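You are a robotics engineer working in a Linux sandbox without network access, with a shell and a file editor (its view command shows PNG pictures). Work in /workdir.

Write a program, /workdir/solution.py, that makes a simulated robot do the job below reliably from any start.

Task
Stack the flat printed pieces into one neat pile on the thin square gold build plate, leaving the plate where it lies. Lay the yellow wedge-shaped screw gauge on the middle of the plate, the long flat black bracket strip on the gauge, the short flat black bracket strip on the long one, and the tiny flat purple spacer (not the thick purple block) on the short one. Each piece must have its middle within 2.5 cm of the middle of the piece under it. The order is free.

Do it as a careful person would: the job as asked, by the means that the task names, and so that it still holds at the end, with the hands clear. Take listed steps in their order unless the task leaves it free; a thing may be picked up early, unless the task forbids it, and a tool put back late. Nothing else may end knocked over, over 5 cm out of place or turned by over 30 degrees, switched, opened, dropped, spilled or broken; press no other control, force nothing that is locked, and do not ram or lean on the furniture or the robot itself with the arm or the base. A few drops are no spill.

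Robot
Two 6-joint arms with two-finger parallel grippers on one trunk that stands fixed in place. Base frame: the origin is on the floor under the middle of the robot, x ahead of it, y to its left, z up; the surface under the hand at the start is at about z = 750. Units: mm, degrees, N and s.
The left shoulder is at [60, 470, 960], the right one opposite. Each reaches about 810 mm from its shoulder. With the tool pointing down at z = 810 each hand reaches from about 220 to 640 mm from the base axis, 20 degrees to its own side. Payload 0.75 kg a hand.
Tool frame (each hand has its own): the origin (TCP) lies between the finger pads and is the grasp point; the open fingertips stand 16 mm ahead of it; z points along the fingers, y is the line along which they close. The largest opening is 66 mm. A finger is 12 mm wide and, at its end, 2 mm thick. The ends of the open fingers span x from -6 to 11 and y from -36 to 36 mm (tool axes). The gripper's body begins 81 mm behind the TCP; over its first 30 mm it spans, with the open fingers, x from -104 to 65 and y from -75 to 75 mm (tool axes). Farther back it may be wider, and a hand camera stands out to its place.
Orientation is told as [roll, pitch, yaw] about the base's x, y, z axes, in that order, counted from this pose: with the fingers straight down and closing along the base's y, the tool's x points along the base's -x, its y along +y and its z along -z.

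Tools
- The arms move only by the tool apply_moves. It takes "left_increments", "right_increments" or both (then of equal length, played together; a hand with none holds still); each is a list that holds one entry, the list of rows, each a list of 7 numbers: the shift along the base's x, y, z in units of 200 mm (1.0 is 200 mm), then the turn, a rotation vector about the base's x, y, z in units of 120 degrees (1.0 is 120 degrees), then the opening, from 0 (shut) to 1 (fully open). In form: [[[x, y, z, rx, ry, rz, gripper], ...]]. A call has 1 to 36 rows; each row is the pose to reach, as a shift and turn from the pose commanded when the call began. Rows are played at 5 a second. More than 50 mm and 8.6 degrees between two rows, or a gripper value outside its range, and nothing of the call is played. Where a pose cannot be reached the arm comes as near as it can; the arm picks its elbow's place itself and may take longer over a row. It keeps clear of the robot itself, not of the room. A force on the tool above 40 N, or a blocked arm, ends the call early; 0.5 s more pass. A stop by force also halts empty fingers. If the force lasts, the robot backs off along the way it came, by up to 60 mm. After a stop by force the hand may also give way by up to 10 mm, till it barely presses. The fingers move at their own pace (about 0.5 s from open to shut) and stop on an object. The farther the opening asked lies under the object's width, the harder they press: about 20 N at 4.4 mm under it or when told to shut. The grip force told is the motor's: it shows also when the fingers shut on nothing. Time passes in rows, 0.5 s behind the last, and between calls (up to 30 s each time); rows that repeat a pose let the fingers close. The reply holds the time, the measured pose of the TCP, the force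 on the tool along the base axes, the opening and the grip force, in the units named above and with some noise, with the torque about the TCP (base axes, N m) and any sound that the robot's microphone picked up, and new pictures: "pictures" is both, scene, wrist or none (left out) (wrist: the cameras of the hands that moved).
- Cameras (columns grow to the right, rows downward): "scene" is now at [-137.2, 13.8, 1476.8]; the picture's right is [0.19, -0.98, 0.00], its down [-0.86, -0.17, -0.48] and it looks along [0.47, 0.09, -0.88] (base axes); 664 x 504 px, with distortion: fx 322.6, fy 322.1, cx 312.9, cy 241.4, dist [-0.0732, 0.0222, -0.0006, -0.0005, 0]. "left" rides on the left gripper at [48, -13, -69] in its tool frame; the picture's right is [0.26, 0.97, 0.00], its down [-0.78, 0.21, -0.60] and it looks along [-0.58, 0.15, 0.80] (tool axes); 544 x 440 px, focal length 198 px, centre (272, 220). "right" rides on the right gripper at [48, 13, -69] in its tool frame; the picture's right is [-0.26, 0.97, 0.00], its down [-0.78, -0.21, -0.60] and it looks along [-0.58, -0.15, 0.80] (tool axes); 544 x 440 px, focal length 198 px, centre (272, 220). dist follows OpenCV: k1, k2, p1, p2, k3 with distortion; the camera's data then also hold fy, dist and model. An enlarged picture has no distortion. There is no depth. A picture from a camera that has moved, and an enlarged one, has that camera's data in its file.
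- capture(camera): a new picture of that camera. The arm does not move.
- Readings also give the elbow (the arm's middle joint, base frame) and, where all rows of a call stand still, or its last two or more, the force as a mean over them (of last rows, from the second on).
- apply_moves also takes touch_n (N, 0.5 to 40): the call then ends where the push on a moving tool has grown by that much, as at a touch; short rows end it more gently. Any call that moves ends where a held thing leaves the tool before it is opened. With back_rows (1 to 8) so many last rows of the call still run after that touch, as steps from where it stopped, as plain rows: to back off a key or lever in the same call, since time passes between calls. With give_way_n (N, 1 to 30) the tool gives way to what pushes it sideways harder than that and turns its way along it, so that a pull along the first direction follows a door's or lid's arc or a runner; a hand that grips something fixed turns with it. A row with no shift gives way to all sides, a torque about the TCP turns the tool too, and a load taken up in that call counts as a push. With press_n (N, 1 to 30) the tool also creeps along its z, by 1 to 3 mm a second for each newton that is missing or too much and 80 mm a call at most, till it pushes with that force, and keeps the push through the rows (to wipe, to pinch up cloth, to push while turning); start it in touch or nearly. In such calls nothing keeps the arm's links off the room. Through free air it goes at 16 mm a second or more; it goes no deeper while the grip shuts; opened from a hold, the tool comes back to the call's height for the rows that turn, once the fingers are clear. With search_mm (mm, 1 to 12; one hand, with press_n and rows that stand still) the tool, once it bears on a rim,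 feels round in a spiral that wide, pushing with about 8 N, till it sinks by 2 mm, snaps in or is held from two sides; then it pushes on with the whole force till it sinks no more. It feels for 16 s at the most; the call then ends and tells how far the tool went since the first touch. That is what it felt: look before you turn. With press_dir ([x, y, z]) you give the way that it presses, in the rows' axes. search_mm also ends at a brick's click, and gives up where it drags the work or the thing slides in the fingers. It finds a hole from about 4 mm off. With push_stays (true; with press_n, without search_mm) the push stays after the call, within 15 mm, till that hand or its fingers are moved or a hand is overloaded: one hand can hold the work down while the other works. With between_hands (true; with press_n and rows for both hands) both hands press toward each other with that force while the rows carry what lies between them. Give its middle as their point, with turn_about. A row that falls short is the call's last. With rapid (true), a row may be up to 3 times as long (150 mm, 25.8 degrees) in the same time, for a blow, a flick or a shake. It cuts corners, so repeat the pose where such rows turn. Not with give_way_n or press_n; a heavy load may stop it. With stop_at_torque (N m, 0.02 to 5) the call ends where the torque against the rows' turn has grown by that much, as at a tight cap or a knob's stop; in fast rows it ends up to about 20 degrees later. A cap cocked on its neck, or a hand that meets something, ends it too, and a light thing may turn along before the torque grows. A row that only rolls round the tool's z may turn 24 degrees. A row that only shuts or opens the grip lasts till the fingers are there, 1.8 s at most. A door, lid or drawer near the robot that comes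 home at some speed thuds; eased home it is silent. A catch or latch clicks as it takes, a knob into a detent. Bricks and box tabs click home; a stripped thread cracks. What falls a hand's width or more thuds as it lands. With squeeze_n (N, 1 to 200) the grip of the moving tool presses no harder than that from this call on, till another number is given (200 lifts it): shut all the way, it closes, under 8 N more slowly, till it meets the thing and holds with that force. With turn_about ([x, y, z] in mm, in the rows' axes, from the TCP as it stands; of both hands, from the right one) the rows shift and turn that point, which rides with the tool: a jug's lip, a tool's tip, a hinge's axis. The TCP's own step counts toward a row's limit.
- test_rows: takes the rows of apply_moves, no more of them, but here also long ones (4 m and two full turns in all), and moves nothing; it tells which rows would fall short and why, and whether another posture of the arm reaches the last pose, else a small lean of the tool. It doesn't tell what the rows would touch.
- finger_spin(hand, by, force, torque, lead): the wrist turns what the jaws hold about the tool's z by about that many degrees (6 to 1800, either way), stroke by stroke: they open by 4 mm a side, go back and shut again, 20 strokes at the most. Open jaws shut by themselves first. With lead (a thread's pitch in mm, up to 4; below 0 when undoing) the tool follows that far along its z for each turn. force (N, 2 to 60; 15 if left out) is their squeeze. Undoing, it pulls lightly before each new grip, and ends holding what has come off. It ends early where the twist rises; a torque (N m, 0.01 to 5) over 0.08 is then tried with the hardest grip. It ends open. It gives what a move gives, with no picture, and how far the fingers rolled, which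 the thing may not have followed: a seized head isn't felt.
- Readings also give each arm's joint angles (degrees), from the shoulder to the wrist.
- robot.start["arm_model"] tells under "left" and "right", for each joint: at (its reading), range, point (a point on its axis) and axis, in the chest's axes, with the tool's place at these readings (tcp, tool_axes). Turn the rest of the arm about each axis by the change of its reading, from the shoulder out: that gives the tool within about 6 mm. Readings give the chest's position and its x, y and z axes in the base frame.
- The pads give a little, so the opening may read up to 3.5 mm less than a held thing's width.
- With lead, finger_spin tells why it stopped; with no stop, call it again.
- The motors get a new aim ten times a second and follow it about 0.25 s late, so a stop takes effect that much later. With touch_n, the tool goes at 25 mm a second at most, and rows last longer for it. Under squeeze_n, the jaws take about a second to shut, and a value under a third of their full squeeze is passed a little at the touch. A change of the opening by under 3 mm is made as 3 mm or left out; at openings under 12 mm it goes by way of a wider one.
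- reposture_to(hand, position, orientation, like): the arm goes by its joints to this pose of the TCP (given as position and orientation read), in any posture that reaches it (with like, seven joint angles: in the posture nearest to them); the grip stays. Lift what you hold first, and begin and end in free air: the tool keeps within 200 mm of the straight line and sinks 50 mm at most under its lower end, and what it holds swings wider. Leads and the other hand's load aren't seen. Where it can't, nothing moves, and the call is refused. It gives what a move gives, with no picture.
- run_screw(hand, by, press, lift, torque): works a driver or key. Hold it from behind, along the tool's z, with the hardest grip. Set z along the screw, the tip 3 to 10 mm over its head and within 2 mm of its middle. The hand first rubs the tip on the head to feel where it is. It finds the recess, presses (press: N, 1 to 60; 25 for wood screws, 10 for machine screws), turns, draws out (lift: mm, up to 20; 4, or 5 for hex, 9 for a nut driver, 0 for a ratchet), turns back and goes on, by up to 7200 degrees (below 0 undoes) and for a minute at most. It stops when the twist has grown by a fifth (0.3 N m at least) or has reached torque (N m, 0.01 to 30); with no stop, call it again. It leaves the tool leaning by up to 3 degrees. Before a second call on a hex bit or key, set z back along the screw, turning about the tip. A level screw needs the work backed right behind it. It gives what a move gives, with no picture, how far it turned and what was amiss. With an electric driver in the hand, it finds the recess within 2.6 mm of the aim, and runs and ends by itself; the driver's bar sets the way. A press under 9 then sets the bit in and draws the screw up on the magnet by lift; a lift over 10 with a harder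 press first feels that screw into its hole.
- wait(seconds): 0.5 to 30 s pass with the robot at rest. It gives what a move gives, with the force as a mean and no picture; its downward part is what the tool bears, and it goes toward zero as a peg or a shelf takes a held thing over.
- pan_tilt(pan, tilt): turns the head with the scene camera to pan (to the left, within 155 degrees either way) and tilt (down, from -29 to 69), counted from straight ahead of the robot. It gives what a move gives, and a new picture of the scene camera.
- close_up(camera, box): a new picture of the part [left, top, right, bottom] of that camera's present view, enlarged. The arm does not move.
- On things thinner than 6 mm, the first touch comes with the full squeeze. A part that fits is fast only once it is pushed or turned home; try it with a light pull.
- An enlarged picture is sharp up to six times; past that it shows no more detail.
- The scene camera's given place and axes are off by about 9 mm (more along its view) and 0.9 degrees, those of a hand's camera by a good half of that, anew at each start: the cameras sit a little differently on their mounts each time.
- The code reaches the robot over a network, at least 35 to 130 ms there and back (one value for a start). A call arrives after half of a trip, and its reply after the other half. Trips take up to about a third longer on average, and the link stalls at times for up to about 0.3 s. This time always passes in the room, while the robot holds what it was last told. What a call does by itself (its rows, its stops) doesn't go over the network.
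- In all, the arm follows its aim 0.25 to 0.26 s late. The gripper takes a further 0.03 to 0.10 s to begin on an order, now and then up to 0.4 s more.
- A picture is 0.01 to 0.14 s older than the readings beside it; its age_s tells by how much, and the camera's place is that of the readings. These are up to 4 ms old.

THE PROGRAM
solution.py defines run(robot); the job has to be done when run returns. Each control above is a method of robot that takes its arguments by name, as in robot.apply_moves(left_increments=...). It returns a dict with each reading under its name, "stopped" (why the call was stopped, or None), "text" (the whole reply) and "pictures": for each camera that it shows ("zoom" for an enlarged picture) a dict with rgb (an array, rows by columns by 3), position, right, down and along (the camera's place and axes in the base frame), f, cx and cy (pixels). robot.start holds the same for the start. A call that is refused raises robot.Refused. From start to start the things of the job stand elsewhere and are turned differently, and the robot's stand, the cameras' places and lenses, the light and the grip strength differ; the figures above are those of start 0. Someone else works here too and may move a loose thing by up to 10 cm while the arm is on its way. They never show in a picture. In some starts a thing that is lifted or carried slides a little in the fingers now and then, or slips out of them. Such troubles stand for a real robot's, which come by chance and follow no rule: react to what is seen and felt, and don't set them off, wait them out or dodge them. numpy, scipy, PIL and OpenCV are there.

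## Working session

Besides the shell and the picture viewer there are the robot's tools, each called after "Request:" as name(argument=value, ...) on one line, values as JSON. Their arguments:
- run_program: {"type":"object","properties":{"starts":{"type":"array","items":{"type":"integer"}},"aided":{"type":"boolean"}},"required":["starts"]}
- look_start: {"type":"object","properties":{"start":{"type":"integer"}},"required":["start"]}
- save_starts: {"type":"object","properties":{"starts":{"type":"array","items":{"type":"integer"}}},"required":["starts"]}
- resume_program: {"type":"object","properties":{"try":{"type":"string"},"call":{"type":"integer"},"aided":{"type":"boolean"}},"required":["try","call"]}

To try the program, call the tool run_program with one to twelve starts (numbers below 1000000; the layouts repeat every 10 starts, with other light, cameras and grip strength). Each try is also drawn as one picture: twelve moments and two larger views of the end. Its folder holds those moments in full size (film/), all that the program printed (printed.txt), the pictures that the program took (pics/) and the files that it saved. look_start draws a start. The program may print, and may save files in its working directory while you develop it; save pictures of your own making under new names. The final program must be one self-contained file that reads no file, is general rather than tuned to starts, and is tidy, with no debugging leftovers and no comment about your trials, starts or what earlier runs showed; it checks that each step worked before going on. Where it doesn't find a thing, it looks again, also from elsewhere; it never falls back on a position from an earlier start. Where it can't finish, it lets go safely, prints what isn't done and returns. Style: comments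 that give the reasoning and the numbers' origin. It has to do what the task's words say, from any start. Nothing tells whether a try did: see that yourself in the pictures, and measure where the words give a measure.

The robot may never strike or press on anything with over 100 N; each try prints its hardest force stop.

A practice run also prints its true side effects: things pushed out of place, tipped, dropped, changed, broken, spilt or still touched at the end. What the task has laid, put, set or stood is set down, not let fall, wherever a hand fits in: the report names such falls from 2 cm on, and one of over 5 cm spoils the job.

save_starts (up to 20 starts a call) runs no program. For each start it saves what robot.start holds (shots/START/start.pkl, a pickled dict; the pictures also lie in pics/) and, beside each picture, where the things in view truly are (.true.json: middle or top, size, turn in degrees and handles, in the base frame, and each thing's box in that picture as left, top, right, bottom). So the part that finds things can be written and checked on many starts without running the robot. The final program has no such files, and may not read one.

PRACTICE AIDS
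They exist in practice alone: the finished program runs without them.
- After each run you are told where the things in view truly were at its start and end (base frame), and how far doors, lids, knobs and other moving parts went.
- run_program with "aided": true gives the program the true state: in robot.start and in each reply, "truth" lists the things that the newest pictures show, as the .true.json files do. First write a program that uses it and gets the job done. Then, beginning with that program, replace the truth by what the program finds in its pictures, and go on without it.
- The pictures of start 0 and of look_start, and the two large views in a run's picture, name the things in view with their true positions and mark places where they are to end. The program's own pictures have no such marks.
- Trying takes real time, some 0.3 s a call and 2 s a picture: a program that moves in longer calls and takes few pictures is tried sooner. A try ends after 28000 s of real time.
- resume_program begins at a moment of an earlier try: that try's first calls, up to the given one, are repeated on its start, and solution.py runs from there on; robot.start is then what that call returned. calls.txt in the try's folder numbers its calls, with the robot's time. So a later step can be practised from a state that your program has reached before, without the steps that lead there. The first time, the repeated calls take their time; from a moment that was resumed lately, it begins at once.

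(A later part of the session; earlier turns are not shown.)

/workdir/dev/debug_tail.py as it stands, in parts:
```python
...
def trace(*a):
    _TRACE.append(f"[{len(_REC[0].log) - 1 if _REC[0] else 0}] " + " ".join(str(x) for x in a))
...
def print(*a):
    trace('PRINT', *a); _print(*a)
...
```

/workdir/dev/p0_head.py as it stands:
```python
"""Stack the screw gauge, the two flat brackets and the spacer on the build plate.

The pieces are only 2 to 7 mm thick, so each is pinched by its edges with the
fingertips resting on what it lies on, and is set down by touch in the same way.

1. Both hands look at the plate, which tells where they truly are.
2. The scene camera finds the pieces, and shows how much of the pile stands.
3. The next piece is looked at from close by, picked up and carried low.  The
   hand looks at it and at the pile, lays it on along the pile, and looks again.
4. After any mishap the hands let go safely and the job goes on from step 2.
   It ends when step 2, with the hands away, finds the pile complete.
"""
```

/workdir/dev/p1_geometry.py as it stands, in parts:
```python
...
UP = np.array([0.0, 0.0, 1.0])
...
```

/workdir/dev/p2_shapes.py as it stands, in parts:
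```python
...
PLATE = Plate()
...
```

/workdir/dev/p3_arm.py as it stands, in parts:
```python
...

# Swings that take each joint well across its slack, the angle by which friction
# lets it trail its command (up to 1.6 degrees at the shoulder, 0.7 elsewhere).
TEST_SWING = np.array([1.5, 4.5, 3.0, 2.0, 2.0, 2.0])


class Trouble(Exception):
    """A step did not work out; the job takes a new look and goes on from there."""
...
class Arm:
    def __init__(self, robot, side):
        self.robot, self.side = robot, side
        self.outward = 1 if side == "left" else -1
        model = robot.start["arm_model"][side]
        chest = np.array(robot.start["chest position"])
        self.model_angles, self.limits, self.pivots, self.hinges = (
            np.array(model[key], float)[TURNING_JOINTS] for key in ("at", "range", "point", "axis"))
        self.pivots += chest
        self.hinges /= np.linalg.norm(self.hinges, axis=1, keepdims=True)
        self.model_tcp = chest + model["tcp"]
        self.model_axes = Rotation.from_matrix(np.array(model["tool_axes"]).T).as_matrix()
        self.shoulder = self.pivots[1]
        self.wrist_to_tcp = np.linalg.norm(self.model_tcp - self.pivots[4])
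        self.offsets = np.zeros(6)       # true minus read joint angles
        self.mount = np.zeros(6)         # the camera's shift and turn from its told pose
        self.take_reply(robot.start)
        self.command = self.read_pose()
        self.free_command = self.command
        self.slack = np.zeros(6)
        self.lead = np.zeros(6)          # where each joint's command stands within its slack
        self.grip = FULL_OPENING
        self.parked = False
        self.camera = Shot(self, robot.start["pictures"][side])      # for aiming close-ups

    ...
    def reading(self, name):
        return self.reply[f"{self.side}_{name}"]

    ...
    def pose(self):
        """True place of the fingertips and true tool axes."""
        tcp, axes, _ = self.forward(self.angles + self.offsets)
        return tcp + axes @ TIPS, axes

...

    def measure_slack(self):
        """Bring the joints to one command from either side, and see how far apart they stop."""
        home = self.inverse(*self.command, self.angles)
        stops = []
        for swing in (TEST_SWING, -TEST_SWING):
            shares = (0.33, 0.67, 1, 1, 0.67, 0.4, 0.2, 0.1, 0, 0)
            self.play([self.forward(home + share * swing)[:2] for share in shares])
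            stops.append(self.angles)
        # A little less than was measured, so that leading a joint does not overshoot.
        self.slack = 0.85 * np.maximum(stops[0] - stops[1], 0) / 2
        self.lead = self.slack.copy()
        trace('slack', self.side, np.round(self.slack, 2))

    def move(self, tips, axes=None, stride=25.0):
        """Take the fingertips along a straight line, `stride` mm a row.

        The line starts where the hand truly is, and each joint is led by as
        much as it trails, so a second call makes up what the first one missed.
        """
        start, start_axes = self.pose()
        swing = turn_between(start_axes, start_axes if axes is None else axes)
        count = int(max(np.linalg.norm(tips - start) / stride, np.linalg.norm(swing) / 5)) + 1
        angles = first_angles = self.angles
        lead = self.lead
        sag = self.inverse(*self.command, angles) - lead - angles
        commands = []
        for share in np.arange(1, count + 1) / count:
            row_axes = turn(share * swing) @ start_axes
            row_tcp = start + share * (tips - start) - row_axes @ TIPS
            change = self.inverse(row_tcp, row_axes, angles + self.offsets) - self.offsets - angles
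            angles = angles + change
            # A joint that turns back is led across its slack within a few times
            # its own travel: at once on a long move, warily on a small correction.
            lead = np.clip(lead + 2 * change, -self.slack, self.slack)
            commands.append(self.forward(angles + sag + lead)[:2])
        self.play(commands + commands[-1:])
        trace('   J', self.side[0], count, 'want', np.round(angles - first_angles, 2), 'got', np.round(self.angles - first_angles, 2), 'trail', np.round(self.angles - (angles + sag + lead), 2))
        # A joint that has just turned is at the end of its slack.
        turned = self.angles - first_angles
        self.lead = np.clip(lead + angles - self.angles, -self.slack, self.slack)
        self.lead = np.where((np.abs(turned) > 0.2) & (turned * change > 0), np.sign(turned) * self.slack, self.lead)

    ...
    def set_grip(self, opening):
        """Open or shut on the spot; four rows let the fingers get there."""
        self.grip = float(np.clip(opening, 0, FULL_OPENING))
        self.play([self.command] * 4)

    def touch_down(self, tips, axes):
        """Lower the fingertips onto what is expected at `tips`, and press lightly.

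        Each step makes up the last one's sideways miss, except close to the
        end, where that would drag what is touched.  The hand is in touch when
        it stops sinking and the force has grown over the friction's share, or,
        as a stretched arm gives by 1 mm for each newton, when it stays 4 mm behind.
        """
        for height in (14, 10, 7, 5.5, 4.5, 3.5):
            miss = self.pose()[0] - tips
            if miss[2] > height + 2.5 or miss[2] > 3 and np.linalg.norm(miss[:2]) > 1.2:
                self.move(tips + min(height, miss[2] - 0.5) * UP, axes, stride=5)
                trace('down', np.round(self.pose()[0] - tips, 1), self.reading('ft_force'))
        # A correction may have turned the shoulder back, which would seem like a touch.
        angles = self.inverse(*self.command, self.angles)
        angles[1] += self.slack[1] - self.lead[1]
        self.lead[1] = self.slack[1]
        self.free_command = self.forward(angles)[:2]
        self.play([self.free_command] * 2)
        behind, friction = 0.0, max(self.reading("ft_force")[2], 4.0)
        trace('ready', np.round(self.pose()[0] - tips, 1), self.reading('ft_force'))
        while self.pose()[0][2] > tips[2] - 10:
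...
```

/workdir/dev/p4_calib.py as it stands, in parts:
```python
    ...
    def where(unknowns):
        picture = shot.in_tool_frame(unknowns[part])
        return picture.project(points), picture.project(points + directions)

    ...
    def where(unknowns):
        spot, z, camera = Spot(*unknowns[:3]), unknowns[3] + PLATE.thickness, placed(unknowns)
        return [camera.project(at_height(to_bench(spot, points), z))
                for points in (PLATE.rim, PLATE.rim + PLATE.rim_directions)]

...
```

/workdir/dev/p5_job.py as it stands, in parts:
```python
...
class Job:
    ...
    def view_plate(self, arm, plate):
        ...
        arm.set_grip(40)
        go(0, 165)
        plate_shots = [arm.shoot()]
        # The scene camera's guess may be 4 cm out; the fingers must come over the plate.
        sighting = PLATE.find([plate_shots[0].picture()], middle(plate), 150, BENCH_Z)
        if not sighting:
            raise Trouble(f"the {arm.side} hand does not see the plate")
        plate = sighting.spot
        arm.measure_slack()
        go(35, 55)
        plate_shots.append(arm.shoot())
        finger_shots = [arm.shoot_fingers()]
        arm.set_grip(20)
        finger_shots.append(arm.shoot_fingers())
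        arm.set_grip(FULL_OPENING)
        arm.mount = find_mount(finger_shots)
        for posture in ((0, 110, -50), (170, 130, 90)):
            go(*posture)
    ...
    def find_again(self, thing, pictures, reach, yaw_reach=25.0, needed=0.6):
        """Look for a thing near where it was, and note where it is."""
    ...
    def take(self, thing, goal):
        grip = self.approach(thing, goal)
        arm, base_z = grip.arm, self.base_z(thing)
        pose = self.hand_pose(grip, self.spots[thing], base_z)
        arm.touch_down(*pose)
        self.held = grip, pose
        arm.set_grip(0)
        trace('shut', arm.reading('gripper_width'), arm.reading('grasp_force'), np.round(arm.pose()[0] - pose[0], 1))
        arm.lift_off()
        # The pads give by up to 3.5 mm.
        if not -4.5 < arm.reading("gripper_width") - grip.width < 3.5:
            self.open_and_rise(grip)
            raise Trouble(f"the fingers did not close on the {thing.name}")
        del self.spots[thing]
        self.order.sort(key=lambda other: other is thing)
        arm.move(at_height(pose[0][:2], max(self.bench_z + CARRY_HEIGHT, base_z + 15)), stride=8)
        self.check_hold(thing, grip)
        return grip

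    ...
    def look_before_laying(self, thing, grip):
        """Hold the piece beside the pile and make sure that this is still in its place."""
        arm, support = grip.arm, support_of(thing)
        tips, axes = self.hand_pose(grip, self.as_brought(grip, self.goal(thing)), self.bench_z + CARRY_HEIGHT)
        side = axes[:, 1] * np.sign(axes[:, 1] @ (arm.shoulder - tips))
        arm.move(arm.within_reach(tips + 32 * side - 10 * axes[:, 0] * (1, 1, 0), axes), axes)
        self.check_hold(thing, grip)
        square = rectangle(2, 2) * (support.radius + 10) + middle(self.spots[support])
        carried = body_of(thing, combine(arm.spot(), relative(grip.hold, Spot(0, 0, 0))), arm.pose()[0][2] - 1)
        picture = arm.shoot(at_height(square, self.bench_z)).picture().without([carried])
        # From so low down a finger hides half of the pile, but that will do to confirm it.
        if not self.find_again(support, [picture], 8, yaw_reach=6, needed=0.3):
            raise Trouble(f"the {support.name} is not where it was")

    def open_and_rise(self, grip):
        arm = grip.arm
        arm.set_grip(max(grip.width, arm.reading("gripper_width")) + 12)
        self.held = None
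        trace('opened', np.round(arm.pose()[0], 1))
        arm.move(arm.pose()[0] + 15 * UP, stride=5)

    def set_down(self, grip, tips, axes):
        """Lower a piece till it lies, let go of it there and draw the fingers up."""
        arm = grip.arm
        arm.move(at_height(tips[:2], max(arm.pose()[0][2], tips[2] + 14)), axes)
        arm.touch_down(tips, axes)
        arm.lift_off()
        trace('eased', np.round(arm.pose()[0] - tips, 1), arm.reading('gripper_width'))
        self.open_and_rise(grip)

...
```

```bash
cd /workdir/dev; cat build.py debug_tail.py tr.sh; ls; ls ../runs; ls ../runs/013* 
```

```text
import sys,re
parts=['p0_head','p1_geometry','p2_shapes','p3_arm','p4_calib','p5_job']
src=[open(f'/workdir/dev/{p}.py').read().strip('\n') for p in parts]
s=src[0]+'\n\n'+'\n\n\n'.join(src[1:])+'\n'
if 'final' in sys.argv:
    s=''.join(l for l in s.splitlines(True) if not l.lstrip().startswith('trace('))
    assert 'trace' not in s
else:
    s+='\n\n'+open('/workdir/dev/debug_tail.py').read()
for a in sys.argv[1:]:
    if '=' in a:
        k,v=a.split('='); s=re.sub(rf'^{k} = .*$',f'{k} = {v}',s,flags=re.M)
open('/workdir/solution.py','w').write(s); compile(s,'solution.py','exec'); print(len(s.splitlines()),'lines')
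import pickle, time, traceback
np.set_printoptions(suppress=True, linewidth=220, precision=2)
_TRACE = []
_REC = [None]
def trace(*a):
    _TRACE.append(f"[{len(_REC[0].log) - 1 if _REC[0] else 0}] " + " ".join(str(x) for x in a))
class Rec:
    def __init__(s, robot):
        s._r = robot; s.log = [('start', {}, robot.start)]; s.start = robot.start; s.Refused = robot.Refused; s.last = {}
    def __getattr__(s, n):
        f = getattr(s._r, n)
        def call(**kw):
            j = _JOB[0]
            if j: _SNAP[len(s.log) - 1] = dict(arms=[(a.offsets, a.mount, a.command, a.grip, a.lead.copy(), a.free_command, a.parked, a.slack) for a in j.arms], bench_z=j.bench_z, scene_mount=j.scene_mount, calibrated=j.calibrated, order=[t.name for t in j.order], homes={t.name: tuple(p) for t, p in j.homes.items()}, spots={t.name: tuple(p) for t, p in j.spots.items()})
            r = f(**kw); s.log.append((n, kw, r))
            if r.get('stopped'): trace('STOPPED', r['stopped'])
            t = r.get('truth')
            if t:
                for x in (t.get('things', t) if isinstance(t, dict) else t):
                    if x['name'] in [p.name for p in PILE]:
                        v = (x['centre'], x.get('yaw'), x.get('tilt'), x.get('foot_top_z'))
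                        if s.last.get(x['name']) != v: trace('   TRUTH', x['name'], *v)
                        s.last[x['name']] = v
            return r
        return call
RESUME = None
EXPERIMENT = None
_JOB = [None]; _SNAP = {}
_init = Job.__init__
def _job_init(job, robot):
    if RESUME:
        log = pickle.load(open(f'/workdir/runs/{RESUME[0]}/log.pkl', 'rb')); st = pickle.load(open(f'/workdir/runs/{RESUME[0]}/snap.pkl', 'rb'))[RESUME[1]]
        now = robot.start; robot.start = log[0][2]; robot.log[0] = log[0]
    _init(job, robot); _JOB[0] = job
    if RESUME:
        last = [r for n, k, r in log[:RESUME[1] + 1] if 'clock' in r][-1]
        for a, v in zip(job.arms, st['arms']):
            a.offsets, a.mount, a.command, a.grip, a.lead, a.free_command, a.parked, a.slack = v; a.take_reply(now if 'clock' in now else last)
        job.bench_z, job.scene_mount, job.calibrated = st['bench_z'], st['scene_mount'], st['calibrated']
        names = {t.name: t for t in PILE}; job.order = [names[n] for n in st['order']]; job.homes = {names[n]: Spot(*p) for n, p in st['homes'].items()}; job.spots = {names[n]: Spot(*p) for n, p in st['spots'].items()}
Job.__init__ = _job_init
_FINDS = []
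def _wrap(cls):
    f = cls.find
    def find(self, pictures, *a, **kw):
        r = f(self, pictures, *a, **kw)
        rec = _REC[0]
        _FINDS.append(dict(call=len(rec.log) - 1, name=self.name, pics=[(p.data, p.place, p.axes, np.packbits(p.hidden)) for p in pictures], a=a, kw=kw, r=r and (tuple(r.spot), r.quality), truth=dict(rec.last)))
        return r
    cls.find = find
_wrap(Thing); _wrap(Spacer)
_run = run
if EXPERIMENT: exec(open(f'/workdir/dev/{EXPERIMENT}.py').read())
_print = print
def print(*a):
    trace('PRINT', *a); _print(*a)
def run(robot):
    robot = _REC[0] = Rec(robot)
    t0 = time.time()
    try: _run(robot)
    except Exception: trace(traceback.format_exc()); _print(traceback.format_exc()[-600:])
    finally:
        trace('real time', round(time.time() - t0), 'clock', [r['clock'] for n, k, r in robot.log if 'clock' in r][-1])
        open('trace.txt', 'w').write("\n".join(_TRACE) + "\n")
        pickle.dump(robot.log, open('log.pkl', 'wb')); pickle.dump(_SNAP, open('snap.pkl', 'wb')); pickle.dump(_FINDS, open('finds.pkl', 'wb'))
#!/bin/bash
# usage: tr.sh run [grep -E pattern] 
grep -v "   J" /workdir/runs/$1/trace.txt | sed 's/np.float64//g; s/array//g; s/flat bracket//; s/screw //; s/purple //' | tr -s ' ' | grep -E "${2:-.}" | cut -c1-${3:-170}
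base.py
build.py
debug_tail.py
e1.py
e2.py
e3.py
evalg.py
fd.py
fing.py
fing2.py
kin.py
m.png
m2.png
mont.py
off.py
p0_head.py
p1_geometry.py
p2_shapes.py
p3_arm.py
p4_calib.py
p5_job.py
pnp.py
pnp_003.pkl
scenes0.png
scenes1.png
show.py
slides.py
t.py
t2.py
t_cal.py
t_find.py
tr.sh
util.py
002_start0
003_start1
003_start4
003_start6
003_start8
004_start0
005_start0
006_start0
006_start3
007_start0
007_start5
008_start0
009_start0
009_start5
010_start1
010_start2
010_start7
010_start8
011_start8
012_start8
013_start1
013_start16
013_start8
013_start9
../runs/013_start1:
calls.txt
film
film.png
finds.pkl
log.pkl
pics
printed.txt
snap.pkl
solution.py
trace.txt

../runs/013_start16:
calls.txt
film
film.png
finds.pkl
log.pkl
pics
printed.txt
snap.pkl
solution.py
trace.txt

../runs/013_start8:
calls.txt
film
film.png
finds.pkl
log.pkl
pics
printed.txt
snap.pkl
solution.py
trace.txt

../runs/013_start9:
calls.txt
film
film.png
finds.pkl
log.pkl
pics
printed.txt
snap.pkl
solution.py
trace.txt
```

```bash
cd /workdir; dev/tr.sh 013_start9 "again|anywhere|shut|eased|PRINT|STOP|hold|grip|down|ready|touch|liftoff|TRUTH|slack|opened" 200 | head -150
```

```text
[1] TRUTH gauge [361.0, 233.0, 751.0] -90.0 0 [750.0, 753.0]
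[1] TRUTH gold build plate [387.0, 8.0, 751.0] 178.0 0 [750.0, 751.0]
[1] TRUTH long [443.0, -108.0, 751.0] 0.0 0 [750.0, 752.0]
[1] TRUTH short [447.0, 231.0, 751.0] 0.0 0 [750.0, 752.0]
[1] TRUTH spacer [321.0, -248.0, 753.0] -7.0 0 [750.0, 757.0]
[16] slack left [0.02 0.64 0.68 0.09 0. 0. ]
[33] slack right [0.11 0.65 1.02 0. 0. 0.2 ]
[45] anywhere spacer (([ 318.1, -251.8, -7.1]), 0.89)
[45] anywhere short (([447.7, 225.7, -0.4]), (0.84))
[45] anywhere long (([ 441. , -112.9, -0.3]), (0.82))
[45] anywhere gauge (([354.3, 227.9, -90.3]), (0.84))
[45] again gold build plate 12 [385.6 -0.7 -92. ] 749.1 -> (([385.7, -0.6, -91.9]), (0.8))
[45] again gauge 12 [354.3 227.9 -90.3] 749.1 -> (([354.2, 228. , -90.2]), (0.87))
[45] again long 12 [ 441. -112.9 -0.3] 749.1 -> (([ 441. , -112.9, -0.4]), (0.83))
[45] again short 12 [447.7 225.7 -0.4] 749.1 -> (([447.7, 225.6, -0.3]), (0.85))
[45] again spacer 12 [ 318.1 -251.8 -7.1] 749.1 -> (([ 318.1, -251.8, -7.2]), 0.88)
[45] grip gauge left [-7.2 -5.6 9. ] [26.2 6. 0. -1.9]
[47] again gauge 25 [354.2 228. -90.2] 749.1 -> (([354.8, 229.2, -90.1]), (0.87))
[47] grip gauge left [-7.2 -5.6 9. ] [26.2 6. 0. -1.9]
[49] again gauge 12 [354.8 229.2 -90.1] 749.1 -> (([354.2, 229.4, -89.9]), (0.84))
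[50] down [-1.4 0.3 13.1] [-8.6, 7.7, 4.9]
[51] down [ 1.5 -1.4 11.2] [-9.7, 6.2, 5.5]
[52] down [ 1.1 -0.1 7.4] [2.5, -2.9, 6.5]
[53] down [-0.4 -0.2 4.5] [-0.3, 0.3, 6.9]
[54] ready [-0.4 -0.2 4.3] [-2.3, 0.6, 6.0]
[55] touch left [-0.5 -0.2 2.8] 1.5 [0.4, -0.6, 5.7] [-0.2 0.1 0.4]
[56] touch left [-0.5 -0. 1.4] 1.4 [-0.5, -0.8, 5.4] [-0.2 0.1 0.3]
[57] touch left [-0.4 -0. 0.4] 1.0 [-2.5, 0.5, 6.6] [-0.2 0.1 0.3]
[58] touch left [ 0. -0.4 -0.1] 0.5 [1.6, -1.5, 6.9] [-0.3 -0. 0.3]
[59] touch left [-0.1 -0.4 -0.6] 0.5 [1.7, -1.9, 7.2] [-0.3 -0.1 0.3]
[60] touch left [-0.2 -0.6 -1.2] 0.6 [1.3, -0.9, 8.3] [-0.3 -0.1 0.3]
[61] touch left [-0.1 -0.6 -1.2] 0.0 [-2.8, 0.8, 12.1] [-0.3 -0.1 0.3]
[62] TRUTH gauge [361.0, 233.0, 752.0] -89.0 0 [750.0, 753.0]
[62] shut 26.2 33.5 [-0.7 -0.7 -1.3]
[63] liftoff -0.0
[64] TRUTH gauge [361.0, 233.0, 752.0] -90.0 0 [750.0, 753.0]
[64] liftoff 0.1
[65] TRUTH gauge [362.0, 233.0, 752.0] -89.0 0 [750.0, 753.0]
[65] liftoff 0.0
[66] liftoff 0.1
[67] liftoff 0.1
[68] TRUTH gauge [362.0, 233.0, 752.0] -89.0 0 [750.0, 754.0]
[68] liftoff 0.2
[69] liftoff 0.3
[70] TRUTH gauge [362.0, 232.0, 752.0] -89.0 0 [750.0, 754.0]
[70] liftoff 0.6
[71] TRUTH gauge [361.0, 233.0, 781.0] -90.0 1 [779.0, 783.0]
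[71] hold 26.2 [348.5 236.2 777.4]
[72] TRUTH gauge [404.0, 40.0, 789.0] -11.0 1 [787.0, 791.0]
[72] hold 26.2 [393.1 24.5 785.4]
[73] again gold build plate 8 [385.7 -0.6 -91.9] 749.1 -> (([377.1, 7.6, -85.4]), (0.88))
[74] TRUTH gauge [379.0, 18.0, 790.0] -5.0 0 [789.0, 792.0]
[75] TRUTH gauge [375.0, 22.0, 766.0] -4.0 1 [764.0, 769.0]
[75] down [-3.7 2.7 12. ] [4.3, -5.1, 5.5]
[76] TRUTH gauge [380.0, 15.0, 765.0] -4.0 0 [763.0, 766.0]
[76] down [ 0.9 -4. 10.9] [-3.3, 3.2, 3.3]
[77] TRUTH gauge [377.0, 21.0, 759.0] -4.0 1 [756.0, 761.0]
[77] down [-2. 1.7 4.5] [2.4, -4.4, 5.1]
[78] TRUTH gauge [379.0, 20.0, 757.0] -5.0 1 [754.0, 759.0]
[78] down [0.1 1.2 2.7] [-16.8, 22.2, 3.7]
[79] TRUTH gauge [379.0, 20.0, 757.0] -5.0 1 [755.0, 759.0]
[79] ready [0.3 1.1 2.8] [-14.7, 21.5, 3.5]
[80] TRUTH gauge [380.0, 20.0, 757.0] -5.0 1 [754.0, 759.0]
[80] touch left [0.3 1.1 2.7] 0.1 [-4.5, 7.0, 3.1] [ 0.3 0.3 -0.3]
[81] TRUTH gauge [380.0, 20.0, 756.0] -5.0 1 [754.0, 758.0]
[81] touch left [0.4 1.1 2.5] 0.2 [-4.1, 7.0, 3.3] [ 0.3 0.3 -0.3]
[82] touch left [0.6 0.9 2.1] 0.4 [-4.1, 5.5, 4.9] [ 0.3 0.3 -0.3]
[83] TRUTH gauge [380.0, 20.0, 753.0] -5.0 1 [751.0, 755.0]
[83] touch left [ 0.8 0.9 -0.7] 2.8 [-4.8, 6.3, 5.2] [ 0.3 0.3 -0.3]
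[84] touch left [ 0.8 0.9 -0.9] 0.2 [-4.6, 5.8, 4.9] [ 0.3 0.3 -0.3]
[85] touch left [ 0.9 0.9 -1.2] 0.3 [-11.0, 14.0, 6.8] [ 0.3 0.3 -0.3]
[86] touch left [ 0.9 0.7 -1.3] 0.1 [-5.3, 6.9, 5.8] [ 0.2 0.3 -0.3]
[87] touch left [ 1. 0.5 -1.3] 0.0 [-6.9, 9.5, 8.1] [ 0.2 0.2 -0.3]
[88] TRUTH gauge [381.0, 18.0, 753.0] -5.0 0 [751.0, 754.0]
[88] liftoff -0.1
[89] TRUTH gauge [381.0, 19.0, 753.0] -5.0 0 [751.0, 754.0]
[89] liftoff -0.1
[90] liftoff 0.01
[91] TRUTH gauge [381.0, 19.0, 753.0] -5.0 0 [751.0, 755.0]
[91] liftoff 0.11
[92] liftoff 0.2
[93] liftoff 0.4
[93] eased [ 1.7 0.1 -0.9] 26.2
[94] TRUTH gauge [381.0, 19.0, 753.0] -5.0 0 [751.0, 754.0]
[94] opened [371.1 2.7 749.7]
[97] again gauge 15 [377.1 7.6 -4.4] 750.1 -> (([378.2, 7.5, -5.1]), (0.83))
[97] grip long right [-8. 0. 0.] [15.5 6. 0. 3.9]
[102] again long 25 [ 441. -112.9 -0.4] 749.1 -> (([ 441.2, -114.4, -0.1]), (0.61))
[102] grip long right [-8. 0. 0.] [15.5 6. 0. 3.9]
[104] again long 12 [ 441.2 -114.4 -0.1] 749.1 -> (([ 440.7, -115.3, -0.2]), (0.53))
[105] down [ 5.6 5.4 18.4] [-14.2, -13.0, 3.3]
[106] down [-6.5 -6.6 2.6] [4.3, 4.9, 4.4]
[107] ready [-6.6 -6.9 2.3] [4.1, 4.4, 4.9]
[108] touch right [-6.8 -7.3 1.7] 0.59 [-4.7, -4.7, 4.2] [-0.9 0.8 0.2]
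[109] touch right [-6.4 -7.3 0.8] 0.9 [-2.7, -2.4, 5.2] [-0.9 0.8 0.2]
[110] touch right [-6.5 -7.4 0.6] 0.2 [-3.2, -2.4, 5.4] [-0.9 0.8 0.2]
[111] TRUTH long [443.0, -108.0, 751.0] 0.0 1 [750.0, 753.0]
[111] touch right [-6.4 -7. 0.5] 0.12 [-5.7, -4.0, 6.7] [-0.8 0.8 0.2]
[112] TRUTH long [443.0, -108.0, 752.0] 0.0 3 [750.0, 753.0]
[112] touch right [-6.3 -6.8 0.4] 0.1 [-4.7, -4.9, 7.3] [-0.8 0.8 0.2]
[113] TRUTH long [443.0, -108.0, 752.0] 0.0 4 [750.0, 754.0]
[113] touch right [-6.2 -6.6 0.4] 0.02 [-7.6, -5.9, 9.6] [-0.7 0.7 0.2]
[114] TRUTH long [444.0, -116.0, 751.0] 0.0 0 [750.0, 752.0]
[114] shut 0.0 26.0 [-5.9 -5.5 -0.1]
[115] liftoff 0.32
[116] liftoff 0.32
[117] TRUTH long [444.0, -117.0, 751.0] 0.0 0 [750.0, 752.0]
[117] liftoff 0.56
[118] TRUTH long [444.0, -105.0, 758.0] 0.0 90 [750.0, 766.0]
[118] opened [ 426.8 -122.1 749.8]
[119] PRINT Taking a new look: the fingers did not close on the long .
[130] again gauge 12 [378.2 7.5 -5.1] 750.1 -> (([378.2, 6.7, -5.2]), (0.79))
[130] again spacer 12 [ 318.1 -251.8 -7.2] 749.1 -> (([ 318.1, -251.9, -7.5]), 0.88)
[130] again short 12 [447.7 225.6 -0.3] 749.1 -> (([447.9, 225.7, -0.4]), (0.85))
[130] again long 12 [ 440.7 -115.3 -0.2] 749.1 -> None
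[130] anywhere long None
[130] again gold build plate 12 [377.1 7.6 -85.4] 749.1 -> (([385.8, -0.5, -91.9]), (0.81))
[130] grip gauge right [ 0.7 -4.3 9. ] [28.8 6. 0. -1.9]
[132] again gauge 25 [378.2 6.7 -5.2] 750.1 -> (([379.9, 6.3, -5.2]), (0.82))
[132] grip gauge right [ 0.7 -4.3 9. ] [28.8 6. 0. -1.9]
[134] again gauge 12 [379.9 6.3 -5.2] 750.1 -> (([379.4, 6.1, -4.9]), (0.71))
[135] down [ 5. 4.4 17.4] [-15.1, -22.4, 2.9]
[136] down [-4.2 -5.8 0.3] [14.9, 20.1, 0.6]
[137] ready [-4.3 -5.4 -0. ] [14.6, 19.9, 7.7]
[138] touch right [-4.3 -5.3 -0.2] 0.11 [13.9, 18.0, 8.9] [-0.9 0.8 0.1]
[139] touch right [-4.3 -5.4 -0.2] -0.01 [14.5, 19.0, 8.7] [-0.9 0.7 0.1]
[140] touch right [-4.3 -5.2 -0.2] 0.01 [15.0, 17.5, 10.7] [-0.7 0.6 0.1]
[141] touch right [-4.3 -5.2 -0.2] 0.02 [4.1, 3.5, 11.6] [-0.6 0.6 0.1]
[142] TRUTH gauge [381.0, 15.0, 753.0] -5.0 0 [751.0, 754.0]
[142] TRUTH gold build plate [387.0, 2.0, 751.0] 179.0 0 [750.0, 751.0]
[142] shut 27.3 33.1 [-4.7 -4.3 -0.4]
[143] TRUTH gauge [379.0, 14.0, 754.0] -5.0 1 [752.0, 756.0]
[143] liftoff 1.31
[144] TRUTH gauge [390.0, 28.0, 792.0] -5.0 1 [790.0, 795.0]
[144] hold 27.3 [385.3 9.4 788.9]
[145] TRUTH gauge [392.0, -31.0, 761.0] -12.0 2 [757.0, 764.0]
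[145] hold 27.3 [384.4 -49.5 757.6]
[146] again gold build plate 8 [385.8 -0.5 -91.9] 749.1 -> (([383.9, -3.9, -89.6]), (0.89))
[147] TRUTH gauge [397.0, 19.0, 784.0] 0.0 3 [780.0, 788.0]
[148] TRUTH gauge [386.0, 7.0, 763.0] 1.0 1 [761.0, 765.0]
[148] down [-3.1 -3.5 9.8] [1.3, 3.0, 2.6]
[149] TRUTH gauge [386.0, 6.0, 759.0] 0.0 1 [757.0, 761.0]
[149] down [-3.5 -4.6 5.3] [-15.0, -21.6, 3.7]
[150] TRUTH gauge [392.0, 14.0, 762.0] 1.0 1 [760.0, 765.0]
[150] down [2.3 3.8 8.5] [-12.4, -15.7, 3.5]
[151] TRUTH gauge [387.0, 6.0, 753.0] 1.0 0 [751.0, 755.0]
[151] down [-2.7 -4.2 -0.4] [16.1, 22.5, 4.7]
[152] ready [-3. -4.2 -0.7] [7.2, 9.4, 10.7]
[153] touch right [-3.1 -4.2 -0.7] -0.0 [-4.1, -7.2, 11.4] [-0.3 0.2 0.1]
[154] touch right [-3.1 -4.3 -0.6] -0.02 [-10.9, -15.7, 12.0] [-0.4 0.2 0. ]
```

```bash
cd /workdir; for r in 013_start1 013_start8 013_start16 013_start9; do echo == $r; dev/tr.sh $r "again [a-z ]+ (8|15) |slack|PRINT|real time" 200; done
```

```text
== 013_start1
[16] slack left [0.17 1.09 0.2 0.01 0.11 0.38]
[33] slack right [0.15 1.05 0.21 0. 0.36 0.06]
[68] again gold build plate 8 [317.8 -65.2 -2.4] 748.9 -> (([318.1, -66.3, -2.4]), (0.85))
[86] again gauge 15 [318.1 -66.3 -91.4] 749.9 -> (([317. , -63.9, -91.6]), (0.83))
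[111] again gauge 8 [317. -63.9 -91.6] 749.9 -> (([317.2, -64.9, -91.4]), (0.91))
[131] again long 15 [317.2 -64.9 97.6] 752.9 -> (([318.5, -62.6, 97.9]), (0.47))
[158] again long 8 [318.5 -62.6 97.9] 752.9 -> (([318.3, -63.2, 97.8]), (0.65))
[183] again short 15 [318.3 -63.2 -82.2] 754.9 -> (([320.4, -66. , -82.5]), (0.66))
[210] again short 8 [320.4 -66. -82.5] 754.9 -> (([320.2, -65.3, -83.1]), (0.67))
[229] again spacer 15 [320.2 -65.3 96.9] 756.9 -> (([320.1, -64.5, 97.4]), 0.98)
[240] PRINT The pile is complete.
[240] real time 540 clock 304.2
== 013_start8
[16] slack left [0.14 1.13 0.14 0.05 0.26 0.19]
[33] slack right [0.11 1.04 0.34 0.09 0.03 0.15]
[66] again gold build plate 8 [467.8 -32.6 181.9] 745.8 -> (([473.4, -31.9, 181.9]), (0.86))
[86] again gauge 15 [473.4 -31.9 152.9] 746.8 -> (([472.3, -30.1, 153.4]), (0.82))
[112] again gauge 8 [472.3 -30.1 153.4] 746.8 -> (([470.1, -30.2, 153.8]), (0.74))
[132] again long 15 [470.1 -30.2 -17.2] 749.8 -> (([467.6, -30.7, -17.4]), (0.69))
[155] again long 8 [467.6 -30.7 -17.4] 749.8 -> (([470. , -31.3, -18.1]), (0.73))
[176] again short 15 [470. -31.3 -18.1] 751.8 -> (([471.1, -32.2, -18.4]), (0.5))
[196] again short 8 [471.1 -32.2 -18.4] 751.8 -> (([469.2, -33.1, -17.9]), (0.39))
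[213] again spacer 15 [469.2 -33.1 -17.9] 753.8 -> (([469.5, -33.4, -18.7]), 0.97)
[224] PRINT The pile is complete.
[224] real time 537 clock 303.4
== 013_start16
[16] slack left [0.15 1.12 0.21 0.05 0.24 0.15]
[33] slack right [0.17 1.05 0.25 0.04 0.23 0.17]
[52] PRINT Taking a new look: the gauge is not where it was.
[83] again gold build plate 8 [331.3 -45.3 -97.2] 749.4 -> (([333.5, -40.1, -93.5]), (0.85))
[102] again gauge 15 [333.5 -40.1 -12.5] 750.4 -> (([331.8, -39.1, -13.2]), (0.83))
[128] again gauge 8 [331.8 -39.1 -13.2] 750.4 -> (([332.2, -41.2, -13.3]), (0.86))
[149] again long 15 [332.2 -41.2 -4.3] 753.4 -> (([334.3, -40.8, -4.7]), (0.5))
[172] again long 8 [334.3 -40.8 -4.7] 753.4 -> (([335.3, -37.9, -4.3]), (0.49))
[193] again short 15 [335.3 -37.9 -4.3] 755.4 -> (([334.8, -39.3, -4.9]), (0.46))
[218] again short 8 [334.8 -39.3 -4.9] 755.4 -> (([335.5, -41.3, -4.1]), (0.49))
[237] again spacer 15 [335.5 -41.3 175.9] 757.4 -> (([337.1, -43.2, 175.2]), 0.96)
[248] PRINT The pile is complete.
[248] real time 589 clock 339.1
== 013_start9
[16] slack left [0.02 0.64 0.68 0.09 0. 0. ]
[33] slack right [0.11 0.65 1.02 0. 0. 0.2 ]
[73] again gold build plate 8 [385.7 -0.6 -91.9] 749.1 -> (([377.1, 7.6, -85.4]), (0.88))
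[97] again gauge 15 [377.1 7.6 -4.4] 750.1 -> (([378.2, 7.5, -5.1]), (0.83))
[119] PRINT Taking a new look: the fingers did not close on the long .
[146] again gold build plate 8 [385.8 -0.5 -91.9] 749.1 -> (([383.9, -3.9, -89.6]), (0.89))
[165] again gauge 15 [383.9 -3.9 1.4] 750.1 -> (([385.6, -8.1, 0.2]), (0.82))
[202] PRINT Taking a new look: the long is not to be seen.
[237] PRINT Taking a new look: the long is not to be seen.
[272] PRINT Taking a new look: the long is not to be seen.
[307] PRINT Taking a new look: the long is not to be seen.
[342] PRINT Taking a new look: the long is not to be seen.
[342] PRINT Not done. Still to be laid: long , short flat bracket, spacer
[342] real time 769 clock 462.1
```

```bash
cd /workdir; grep -n "   J" runs/013_start9/trace.txt | sed 's/np.float64//g; s/array//g' | tr -s ' ' | awk -F'[][]' '$2>=97 && $2<=110' | cut -c1-220; echo; grep "   J" runs/013_start1/trace.txt | tr -s ' ' | sed -n 12,60p | cut -c1-200
```

```text
121:[98] J l 2 want [ 0. -3.06 -3.09 -0. 6.15 0.01] got [-0.03 -2.82 -3.06 0.02 6.38 0.03] trail [-0.13 2.86 1.08 0.18 -0.55 -0.13]
122:[99] J l 18 want [-39.81 -68.51 69.49 -0.07 -1.24 -44.48] got [-39.63 -70.42 69.89 -0.39 -1.01 -43.95] trail [ 0.1 0.95 0.1 -0.16 -0.32 0.4 ]
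123:[101] J r 15 want [ 27.55 59.42 -50.86 3.25 -9.97 24.58] got [ 27.79 61.52 -51.12 3.07 -9.68 24.77] trail [-0.14 0.69 -0.02 -0.19 0.04 -0.26]
126:[103] J r 3 want [-0.39 2.52 2.62 0.17 -7.27 -0.59] got [-0.35 2.18 4.48 0.51 -6.75 -0.81] trail [ 0.13 0.34 -0.19 0.15 0.56 -0.08]
128:[105] J r 3 want [-0.06 1. -1.41 -0.33 -1.63 0.29] got [-0.06 1.14 -2.64 -0.34 -1.73 0.54] trail [ 0.13 0.48 0.6 0.14 0.45 -0.24]
130:[106] J r 3 want [-0.01 0.28 1.28 0. -0.36 -0.25] got [-0.04 0.2 3.1 -0.01 -0.94 -0.6 ] trail [ 0.1 0.4 0.39 0.13 -0.13 -0.19]

[44] J r 10 want [-42.36 -18.22 -1.84 0.08 21.9 -73.69] got [-42.37 -18.78 -1.05 0.51 22.07 -73.79] trail [ 0.2 1.19 1.04 0.3 -0.48 0.25]
[46] J l 16 want [ 30.58 42.49 -20.07 2.03 -24.25 -48.5 ] got [ 30.98 45.25 -20.29 1.86 -23.8 -48.21] trail [-0.17 0.28 0.34 -0.22 0.61 0.17]
[48] J l 3 want [-0.66 3.59 1.82 0.43 -8.4 -0.52] got [-0.79 3.46 1.61 0.68 -8.49 -0.75] trail [ 0.05 0.16 -0.28 0.03 0.52 -0.06]
[50] J l 3 want [ 0.15 1.13 0.38 -0.22 -1.09 0.37] got [ 0.11 1.1 0.5 0.01 -1.4 0.55] trail [-0.31 0.13 -0.15 0.28 0.2 -0.6 ]
[51] J l 1 want [ 0.05 0.55 -0.08 -0.2 -0.25 -0.22] got [ 0.31 0.61 0.07 -0.51 -0.44 -0.04] trail [-0.04 0.19 0.16 -0.03 0.02 0.03]
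[52] J l 1 want [-0.26 0.33 -0.13 0.33 -0.23 -0.21] got [-0.35 0.47 -0.06 0.15 0.01 0.04] trail [ 0.21 0.33 0.32 -0.23 0.26 0.41]
[53] J l 1 want [ 0.09 0.1 -0.05 0.19 -0.48 -0.26] got [-0.03 0.1 -0.12 0.27 -0.44 -0.44] trail [-0.08 0.32 0.25 -0.14 0.3 0.24]
[66] J l 4 want [-0.21 -3.98 0.22 -0.17 3.76 0.03] got [-0.61 -3.29 0.26 -0.16 3.25 0.01] trail [ 0.08 2.74 -0.22 -0.03 -0.34 0.07]
[67] J l 10 want [ 21.63 27.42 -54.71 -2.27 26.89 31.27] got [ 21.6 27.56 -54.66 -2.29 27.22 31.46] trail [-0.28 0.7 0.24 -0.04 -0. -0.44]
[69] J l 3 want [ -3.69 -0.56 1.13 0.75 -0.95 -14.12] got [ -3.65 0.02 1.4 0.64 -1.06 -14.25] trail [ 0.1 2.4 0.11 -0.16 0.1 0.2 ]
[70] J l 1 want [-0.04 0.41 0.01 0.11 -1.16 0.11] got [-0.02 -0.06 0.22 0.28 -1.12 -0.02] trail [ 0.12 1.11 0.32 0.01 0.14 -0.15]
[71] J l 2 want [-0.02 0.83 -0.14 -0.17 -0.47 0.12] got [-0.04 0.55 -0.09 -0.03 -0.36 0.16] trail [ 0.1 0.41 0.65 0.16 0.24 -0.35]
[72] J l 2 want [ 0.02 0.57 -0.01 -0.13 -0.43 -0.04] got [-0.02 0.37 -0.14 0.06 -0.43 -0.05] trail [ 0.02 0.22 0.55 0.36 0.24 -0.27]
[73] J l 1 want [ 0.04 0.34 0.15 -0.19 -0.16 0. ] got [ 0.01 0.3 0.1 -0.23 -0.36 0.09] trail [-0.1 0.19 0.27 0.32 0.05 -0.19]
[74] J l 1 want [ 0.03 0.13 0.06 0.04 0.09 -0.09] got [ 0.14 0.09 0.3 -0.42 -0.09 -0.02] trail [-0.06 0.15 0.51 -0.15 -0.32 0.05]
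[84] J l 4 want [ 0. -1.41 -0.19 -0.01 1.6 0.02] got [-0.03 -0.45 -0.44 0.08 1.74 -0.05] trail [-0.1 3.36 0.52 0.02 -0.02 -0.08]
[85] J l 2 want [-0.07 -3.39 -0.97 0.27 3.35 0.1 ] got [-0.02 -3.64 -0.83 0.22 2.86 0.26] trail [ 0.09 3.11 0.66 -0.05 -0.51 -0.12]
[87] J l 2 want [ 0. -2.6 -3.32 -0.02 5.92 0.1 ] got [ 0.01 -2.66 -3.09 -0.07 5.94 0.1 ] trail [ 0.1 3.04 0.9 -0.09 -0.48 -0.11]
[88] J l 19 want [-47.74 -71.25 75.09 -0.83 -0.59 34.69] got [-47.68 -73.03 74.35 -0.9 -0.04 34.06] trail [ 0.18 1.26 -0.25 -0.13 0.07 0.03]
[90] J r 13 want [ 22.23 50.07 -33.72 2.78 -17.21 24.71] got [ 22.37 52.53 -33.43 2.38 -17.84 24.89] trail [-0.16 0.23 0.94 -0.17 -0.37 0. ]
[92] J r 3 want [-0.14 3.14 1.35 0.4 -6.61 -0.26] got [-0.14 3.05 0.96 0.56 -6.97 -0.27] trail [ 0.11 0.14 0.14 -0.02 0. 0.11]
[94] J r 3 want [-0.01 0.98 0.56 -0.15 -0.71 -0.18] got [ 0.02 1.08 0.2 -0.11 -0.5 -0.05] trail [ 0.17 0.24 -0.22 0.02 0.21 0.24]
[95] J r 1 want [-0.03 0.37 0.4 -0.04 -0.71 -0.13] got [-0.02 0.55 0.27 0.09 -0.46 -0.1 ] trail [ 0.18 0.42 -0.35 0.16 0.46 0.26]
[96] J r 1 want [-0.01 0.36 0.16 -0.13 -0.82 -0.02] got [-0.08 0.3 0.34 -0.28 -1.22 -0.15] trail [ 0.11 0.36 -0.18 0.01 0.07 0.13]
[109] J r 4 want [ 0.18 -3.11 -0.68 0. 3.79 0.18] got [ 0.23 -2.98 -0.63 0.05 4.26 -0.04] trail [-0.17 2.8 0.49 0.14 0.01 -0.22]
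[110] J r 20 want [ 23.32 2.45 -5.03 -0.08 1.98 -73.51] got [ 23.18 1.97 -4.73 -0.17 1.76 -73.29] trail [-0.31 0.22 0.78 0.05 -0.2 0.12]
[112] J r 2 want [-3.64 1.9 -3.66 0.08 2.15 -4.12] got [-3.33 1.71 -3.24 -0.16 1.85 -3.67] trail [ 0.28 0.02 1.21 -0.19 -0.51 0.57]
[113] J r 3 want [-0.31 1.55 -0.18 0.24 -1.29 -0.45] got [-0.41 1.64 -0.35 0.31 -1.73 -0.64] trail [ 0.18 0.12 1.05 -0.13 -0.22 0.38]
[114] J r 1 want [ 0.1 0.35 0.22 -0.06 -0.05 0.19] got [ 0.01 0.52 0.01 -0.06 0.06 0.03] trail [-0.11 0.29 0.43 -0.13 -0.12 0.1 ]
[115] J r 1 want [ 0.09 0.33 0.26 -0. -0.65 0.16] got [ 0.08 0.32 -0.07 0.05 0.02 0.05] trail [-0.12 0.29 0.11 -0.08 0.56 -0.01]
[116] J r 1 want [ 0.01 0.22 0.34 -0.06 -0.91 0.11] got [ 0.03 0.27 0.11 0.07 -1.1 -0.04] trail [-0.1 0.33 -0.12 0.05 0.37 -0.16]
[129] J r 4 want [ 0. -1.66 -0.16 -0. 1.82 0. ] got [-0.01 -1.24 -0.02 0.02 2.17 0.05] trail [-0.09 2.88 0.6 -0. -0.33 -0.15]
[130] J r 2 want [-0.04 -3.46 -0.98 -0.1 4.31 0.18] got [ 0.06 -3.58 -0.92 -0.21 4.57 0.27] trail [ 0.08 2.77 0.66 -0.12 -0.07 -0.11]
[132] J r 2 want [-0. -3.66 -2.08 0.01 5.74 -0.02] got [-0.06 -3.74 -2.01 0.02 5.74 -0.01] trail [ 0.02 2.69 0.72 -0.11 -0.07 -0.08]
[133] J r 20 want [-42.75 -53.58 42.5 0.14 10.9 54.76] got [-42.78 -54.81 41.91 0.13 10.8 54.75] trail [ 0.16 1.46 -0.16 -0.12 -0.18 -0.11]
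[135] J l 14 want [ 28.67 52.55 -36.98 -5.1 -18.78 33.88] got [ 29.01 55.18 -36.49 -5.09 -18.94 33.56] trail [-0.33 0.04 0.96 0.08 -0.16 -0.3 ]
[137] J l 3 want [-0.49 2.71 1.36 -0.44 -7.02 0.85] got [-0.39 2.96 0.8 -0.25 -6.84 0.77] trail [ 0.12 0.29 -0.01 0.27 0.23 -0.38]
[139] J l 2 want [-0.04 0.61 0.75 -0.29 -1.2 0.42] got [-0.08 0.65 0.56 -0.36 -1.09 0.53] trail [ 0.07 0.32 -0.2 0.19 0.34 -0.27]
[140] J l 1 want [ 0.05 0.42 0.23 0.03 -0.61 -0.05] got [ 0.03 0.32 0.33 -0.06 -0.64 0.21] trail [-0.05 0.22 -0.1 0.08 0.31 0.1 ]
[141] J l 1 want [ 0.02 0.44 -0.07 0.06 -0.34 -0.22] got [-0.01 0.61 0.15 -0.09 -0.57 -0.4 ] trail [-0.13 0.38 0.27 -0.07 0.08 0.32]
[142] J l 1 want [ 0.03 0.16 -0.2 0.12 -0.11 0.22] got [-0.01 0.1 -0.06 0.46 -0. -0.21] trail [-0.24 0.32 0.45 0.26 0.18 -0.55]
[143] J l 1 want [ 0.05 0.14 -0.14 -0.34 -0.19 0.44] got [ 0.09 0.11 -0.11 -0.38 0.04 0.43] trail [-0.2 0.29 0.48 0.24 0.41 -0.56]
[156] J l 4 want [-0.13 -3.58 0.44 0.28 3.12 -0.55] got [-0.12 -3.29 0.57 0.24 3.01 -1.09] trail [ 0.21 2.81 -0.18 0. 0.02 0.3 ]
[157] J l 17 want [ 22.14 19.1 -38.29 7.3 17.63 -63.58] got [ 22.1 18.33 -36.93 7.17 17.05 -63.68] trail [-0.12 -0.15 1.58 -0.12 -0.56 0.2 ]
[159] J l 2 want [-3.27 0.77 -1.53 0.49 0.86 -3.46] got [-3.36 1.28 -2.52 0.42 1.36 -3.75] trail [ 0.13 0.36 0.59 -0.19 -0.05 -0.09]
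[160] J l 2 want [ 0.09 0.24 1.26 0.09 -1.52 0.26] got [ 0. 0.2 0.99 0.23 -1.34 0.38] trail [-0.13 0.32 -0.09 -0.04 0.35 -0.48]
[161] J l 2 want [ 0.08 0.4 0.36 -0.14 -0.63 -0.14] got [ 0.19 0.25 0.83 -0.21 -1.15 0.23] trail [-0.11 0.17 0.39 -0.09 -0.17 0.18]
[162] J l 1 want [-0.1 0.55 -0.39 0.07 0.03 -0.39] got [-0.06 1.02 -1.11 0.11 0.65 -0.7 ] trail [ 0.14 0.64 0.07 -0.07 0.4 -0.02]
[181] J l 4 want [ 0. -1.35 -0.3 -0.03 1.64 0.07] got [ 0. -1.2 -0.22 0.03 1.65 -0.06] trail [ 0.03 3.31 0.19 0. 0.06 -0.39]
```

```bash
cd /workdir; python3 - <<'E'
import re,glob,numpy as np
for f in sorted(glob.glob('runs/01[0-3]*/trace.txt')):
    v=[]
    for l in open(f):
        m=re.search(r'ready \[([^\]]*)\]',l)
        if m:
            a=np.array(m.group(1).split(),float); v.append((round(float(np.hypot(a[0],a[1])),1),float(a[2])))
    print(f[5:16],v)
E
```

```text
010_start1/ []
010_start2/ []
010_start7/ []
010_start8/ []
011_start8/ []
012_start8/ [(2.4, 2.5), (0.6, 5.3), (0.8, 3.3), (0.9, 4.4), (1.2, 2.5), (0.7, 5.2), (1.4, 3.7), (2.0, 4.4), (1.4, 2.0), (0.9, 3.2)]
013_start1/ [(0.9, 5.5), (0.9, 3.3), (1.1, 4.9), (2.0, 3.8), (0.6, 3.7), (0.4, 4.3), (0.3, 4.6), (0.9, 3.5)]
013_start16 [(0.8, 2.5), (1.4, 5.2), (0.4, 4.4), (1.1, 2.5), (2.0, 2.2), (0.6, 3.8), (1.4, 4.1), (1.8, 1.7)]
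013_start8/ [(0.5, 4.6), (3.0, 1.1), (0.4, 6.0), (0.9, 5.6), (1.8, 2.4), (0.7, 5.0), (0.9, 5.2), (0.2, 2.3)]
013_start9/ [(0.4, 4.3), (1.1, 2.8), (9.5, 2.3), (6.9, -0.0), (5.2, -0.7)]
```

```bash
cd /workdir/dev; python3 - <<'E'
import re
s=open('p3_arm.py').read()
s=s.replace('''# Swings that take each joint well across its slack, the angle by which friction
# lets it trail its command (up to 1.6 degrees at the shoulder, 0.7 elsewhere).
TEST_SWING = np.array([1.5, 4.5, 3.0, 2.0, 2.0, 2.0])
''','''# The angle by which friction lets each joint trail its command, as the joint
# readings show it.  Taken on the low side, so that leading a joint does not overshoot.
SLACK = np.array([0.12, 1.05, 0.22, 0.02, 0.15, 0.12])
''')
a=s.index('    def measure_slack(self):'); b=s.index('    def move(self')
s=s[:a]+s[b:]
s=s.replace('        self.slack = np.zeros(6)\n','')
s=s.replace('self.slack','SLACK')
s=s.replace('''        self.lead = np.where((np.abs(turned) > 0.2) & (turned * change > 0), np.sign(turned) * SLACK, self.lead)
''','''        at_end = (np.abs(turned) > 0.2) & (turned * change > 0)
        self.lead[at_end] = (np.sign(turned) * SLACK)[at_end]
''')
a=s.index('    def touch_down(self'); b=s.index('        # A correction may have turned')
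s=s[:a]+'''    def come_close(self, tips, axes):
        """Lower the fingertips to about 4 mm over `tips`, and within 3 mm of it sideways.

        Each step makes up the last one's sideways miss.  That is not done any
        lower, where it could drag something: the hand goes up again instead.
        """
        for _ in range(4):
            for height in (14, 10, 7, 5.5, 4.5, 3.5):
                miss = self.pose()[0] - tips
                if miss[2] > height + 2.5 or miss[2] > 3 and np.linalg.norm(miss[:2]) > 1.2:
                    self.move(tips + min(height, miss[2] - 0.5) * UP, axes, stride=5)
                    trace('down', np.round(self.pose()[0] - tips, 1), self.reading('ft_force'))
            if np.linalg.norm((self.pose()[0] - tips)[:2]) < 3:
                return
            trace('retry descent')
            self.move(self.pose()[0] + 14 * UP, stride=5)
        raise Trouble(f"the {self.side} hand does not come to rest over its aim")

    def touch_down(self, tips, axes):
        """Lower the fingertips onto what is expected at `tips`, and press lightly.

        The hand is in touch when it stops sinking and the force has grown over
        the friction's share, or, as a stretched arm gives by 1 mm for each
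        newton, when it stays 4 mm behind.
        """
        self.come_close(tips, axes)
'''+s[b:]
open('p3_arm.py','w').write(s)

s=open('p5_job.py').read()
s=s.replace('        arm.measure_slack()\n','')
s=s.replace('''        # From so low down a finger hides half of the pile, but that will do to confirm it.
        if not self.find_again(support, [picture], 8, yaw_reach=6, needed=0.3):
            raise Trouble(f"the {support.name} is not where it was")
''','''        # From so low down a finger hides half of the pile, but that will do to confirm it.
        plate = self.spots[PLATE]
        if not self.find_again(support, [picture], 8, yaw_reach=6, needed=0.3):
            raise Trouble(f"the {support.name} is not where it was")
        # Of the plate's rim too little is in view to improve on the scene camera.
        self.spots[PLATE] = plate
''')
a=s.index('    def open_and_rise(self'); b=s.index('    def set_down(self')
s=s[:a]+'''    def open_and_rise(self, arm):
        """Empty fingers stay shut: they may rest on a piece, and would flip it as they open."""
        opening = arm.reading("gripper_width")
        if opening > 3:
            arm.set_grip(opening + 12)
        self.held = None
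        trace('opened', np.round(arm.pose()[0], 1))
        arm.move(arm.pose()[0] + 15 * UP, stride=5)

'''+s[b:]
s=s.replace('self.open_and_rise(grip)','self.open_and_rise(arm)')
open('p5_job.py','w').write(s)

s=open('debug_tail.py').read()
s=s.replace(', a.parked, a.slack)',', a.parked)').replace('a.free_command, a.parked, a.slack = v;','a.free_command, a.parked = v[:7];')
open('debug_tail.py','w').write(s)

s=open('p0_head.py').read()
s=s.replace('''3. The next piece is looked at from close by, picked up and carried low.  The
   hand looks at it and at the pile, lays it on along the pile, and looks again.
''','''3. The next piece is looked at from close by, picked up and carried low.  The
   hand looks at the pile, lays the piece on along it, and looks at the result.
''')
open('p0_head.py','w').write(s)
E
grep -n "slack\|SLACK" p*.py; python3 build.py ROUNDS=6
```

```text
p3_arm.py:17:SLACK = np.array([0.12, 1.05, 0.22, 0.02, 0.15, 0.12])
p3_arm.py:70:        self.lead = np.zeros(6)          # where each joint's command stands within its slack
p3_arm.py:189:            # A joint that turns back is led across its slack within a few times
p3_arm.py:191:            lead = np.clip(lead + 2 * change, -SLACK, SLACK)
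p3_arm.py:195:        # A joint that has just turned is at the end of its slack.
p3_arm.py:197:        self.lead = np.clip(lead + angles - self.angles, -SLACK, SLACK)
p3_arm.py:199:        self.lead[at_end] = (np.sign(turned) * SLACK)[at_end]
p3_arm.py:239:        angles[1] += SLACK[1] - self.lead[1]
p3_arm.py:240:        self.lead[1] = SLACK[1]
p3_arm.py:261:        Friction keeps up the push till the shoulder has crossed its slack, so
p3_arm.py:266:        angles[1] -= 1.6 * SLACK[1]
p3_arm.py:273:        self.lead[1] = -SLACK[1]
1478 lines
```

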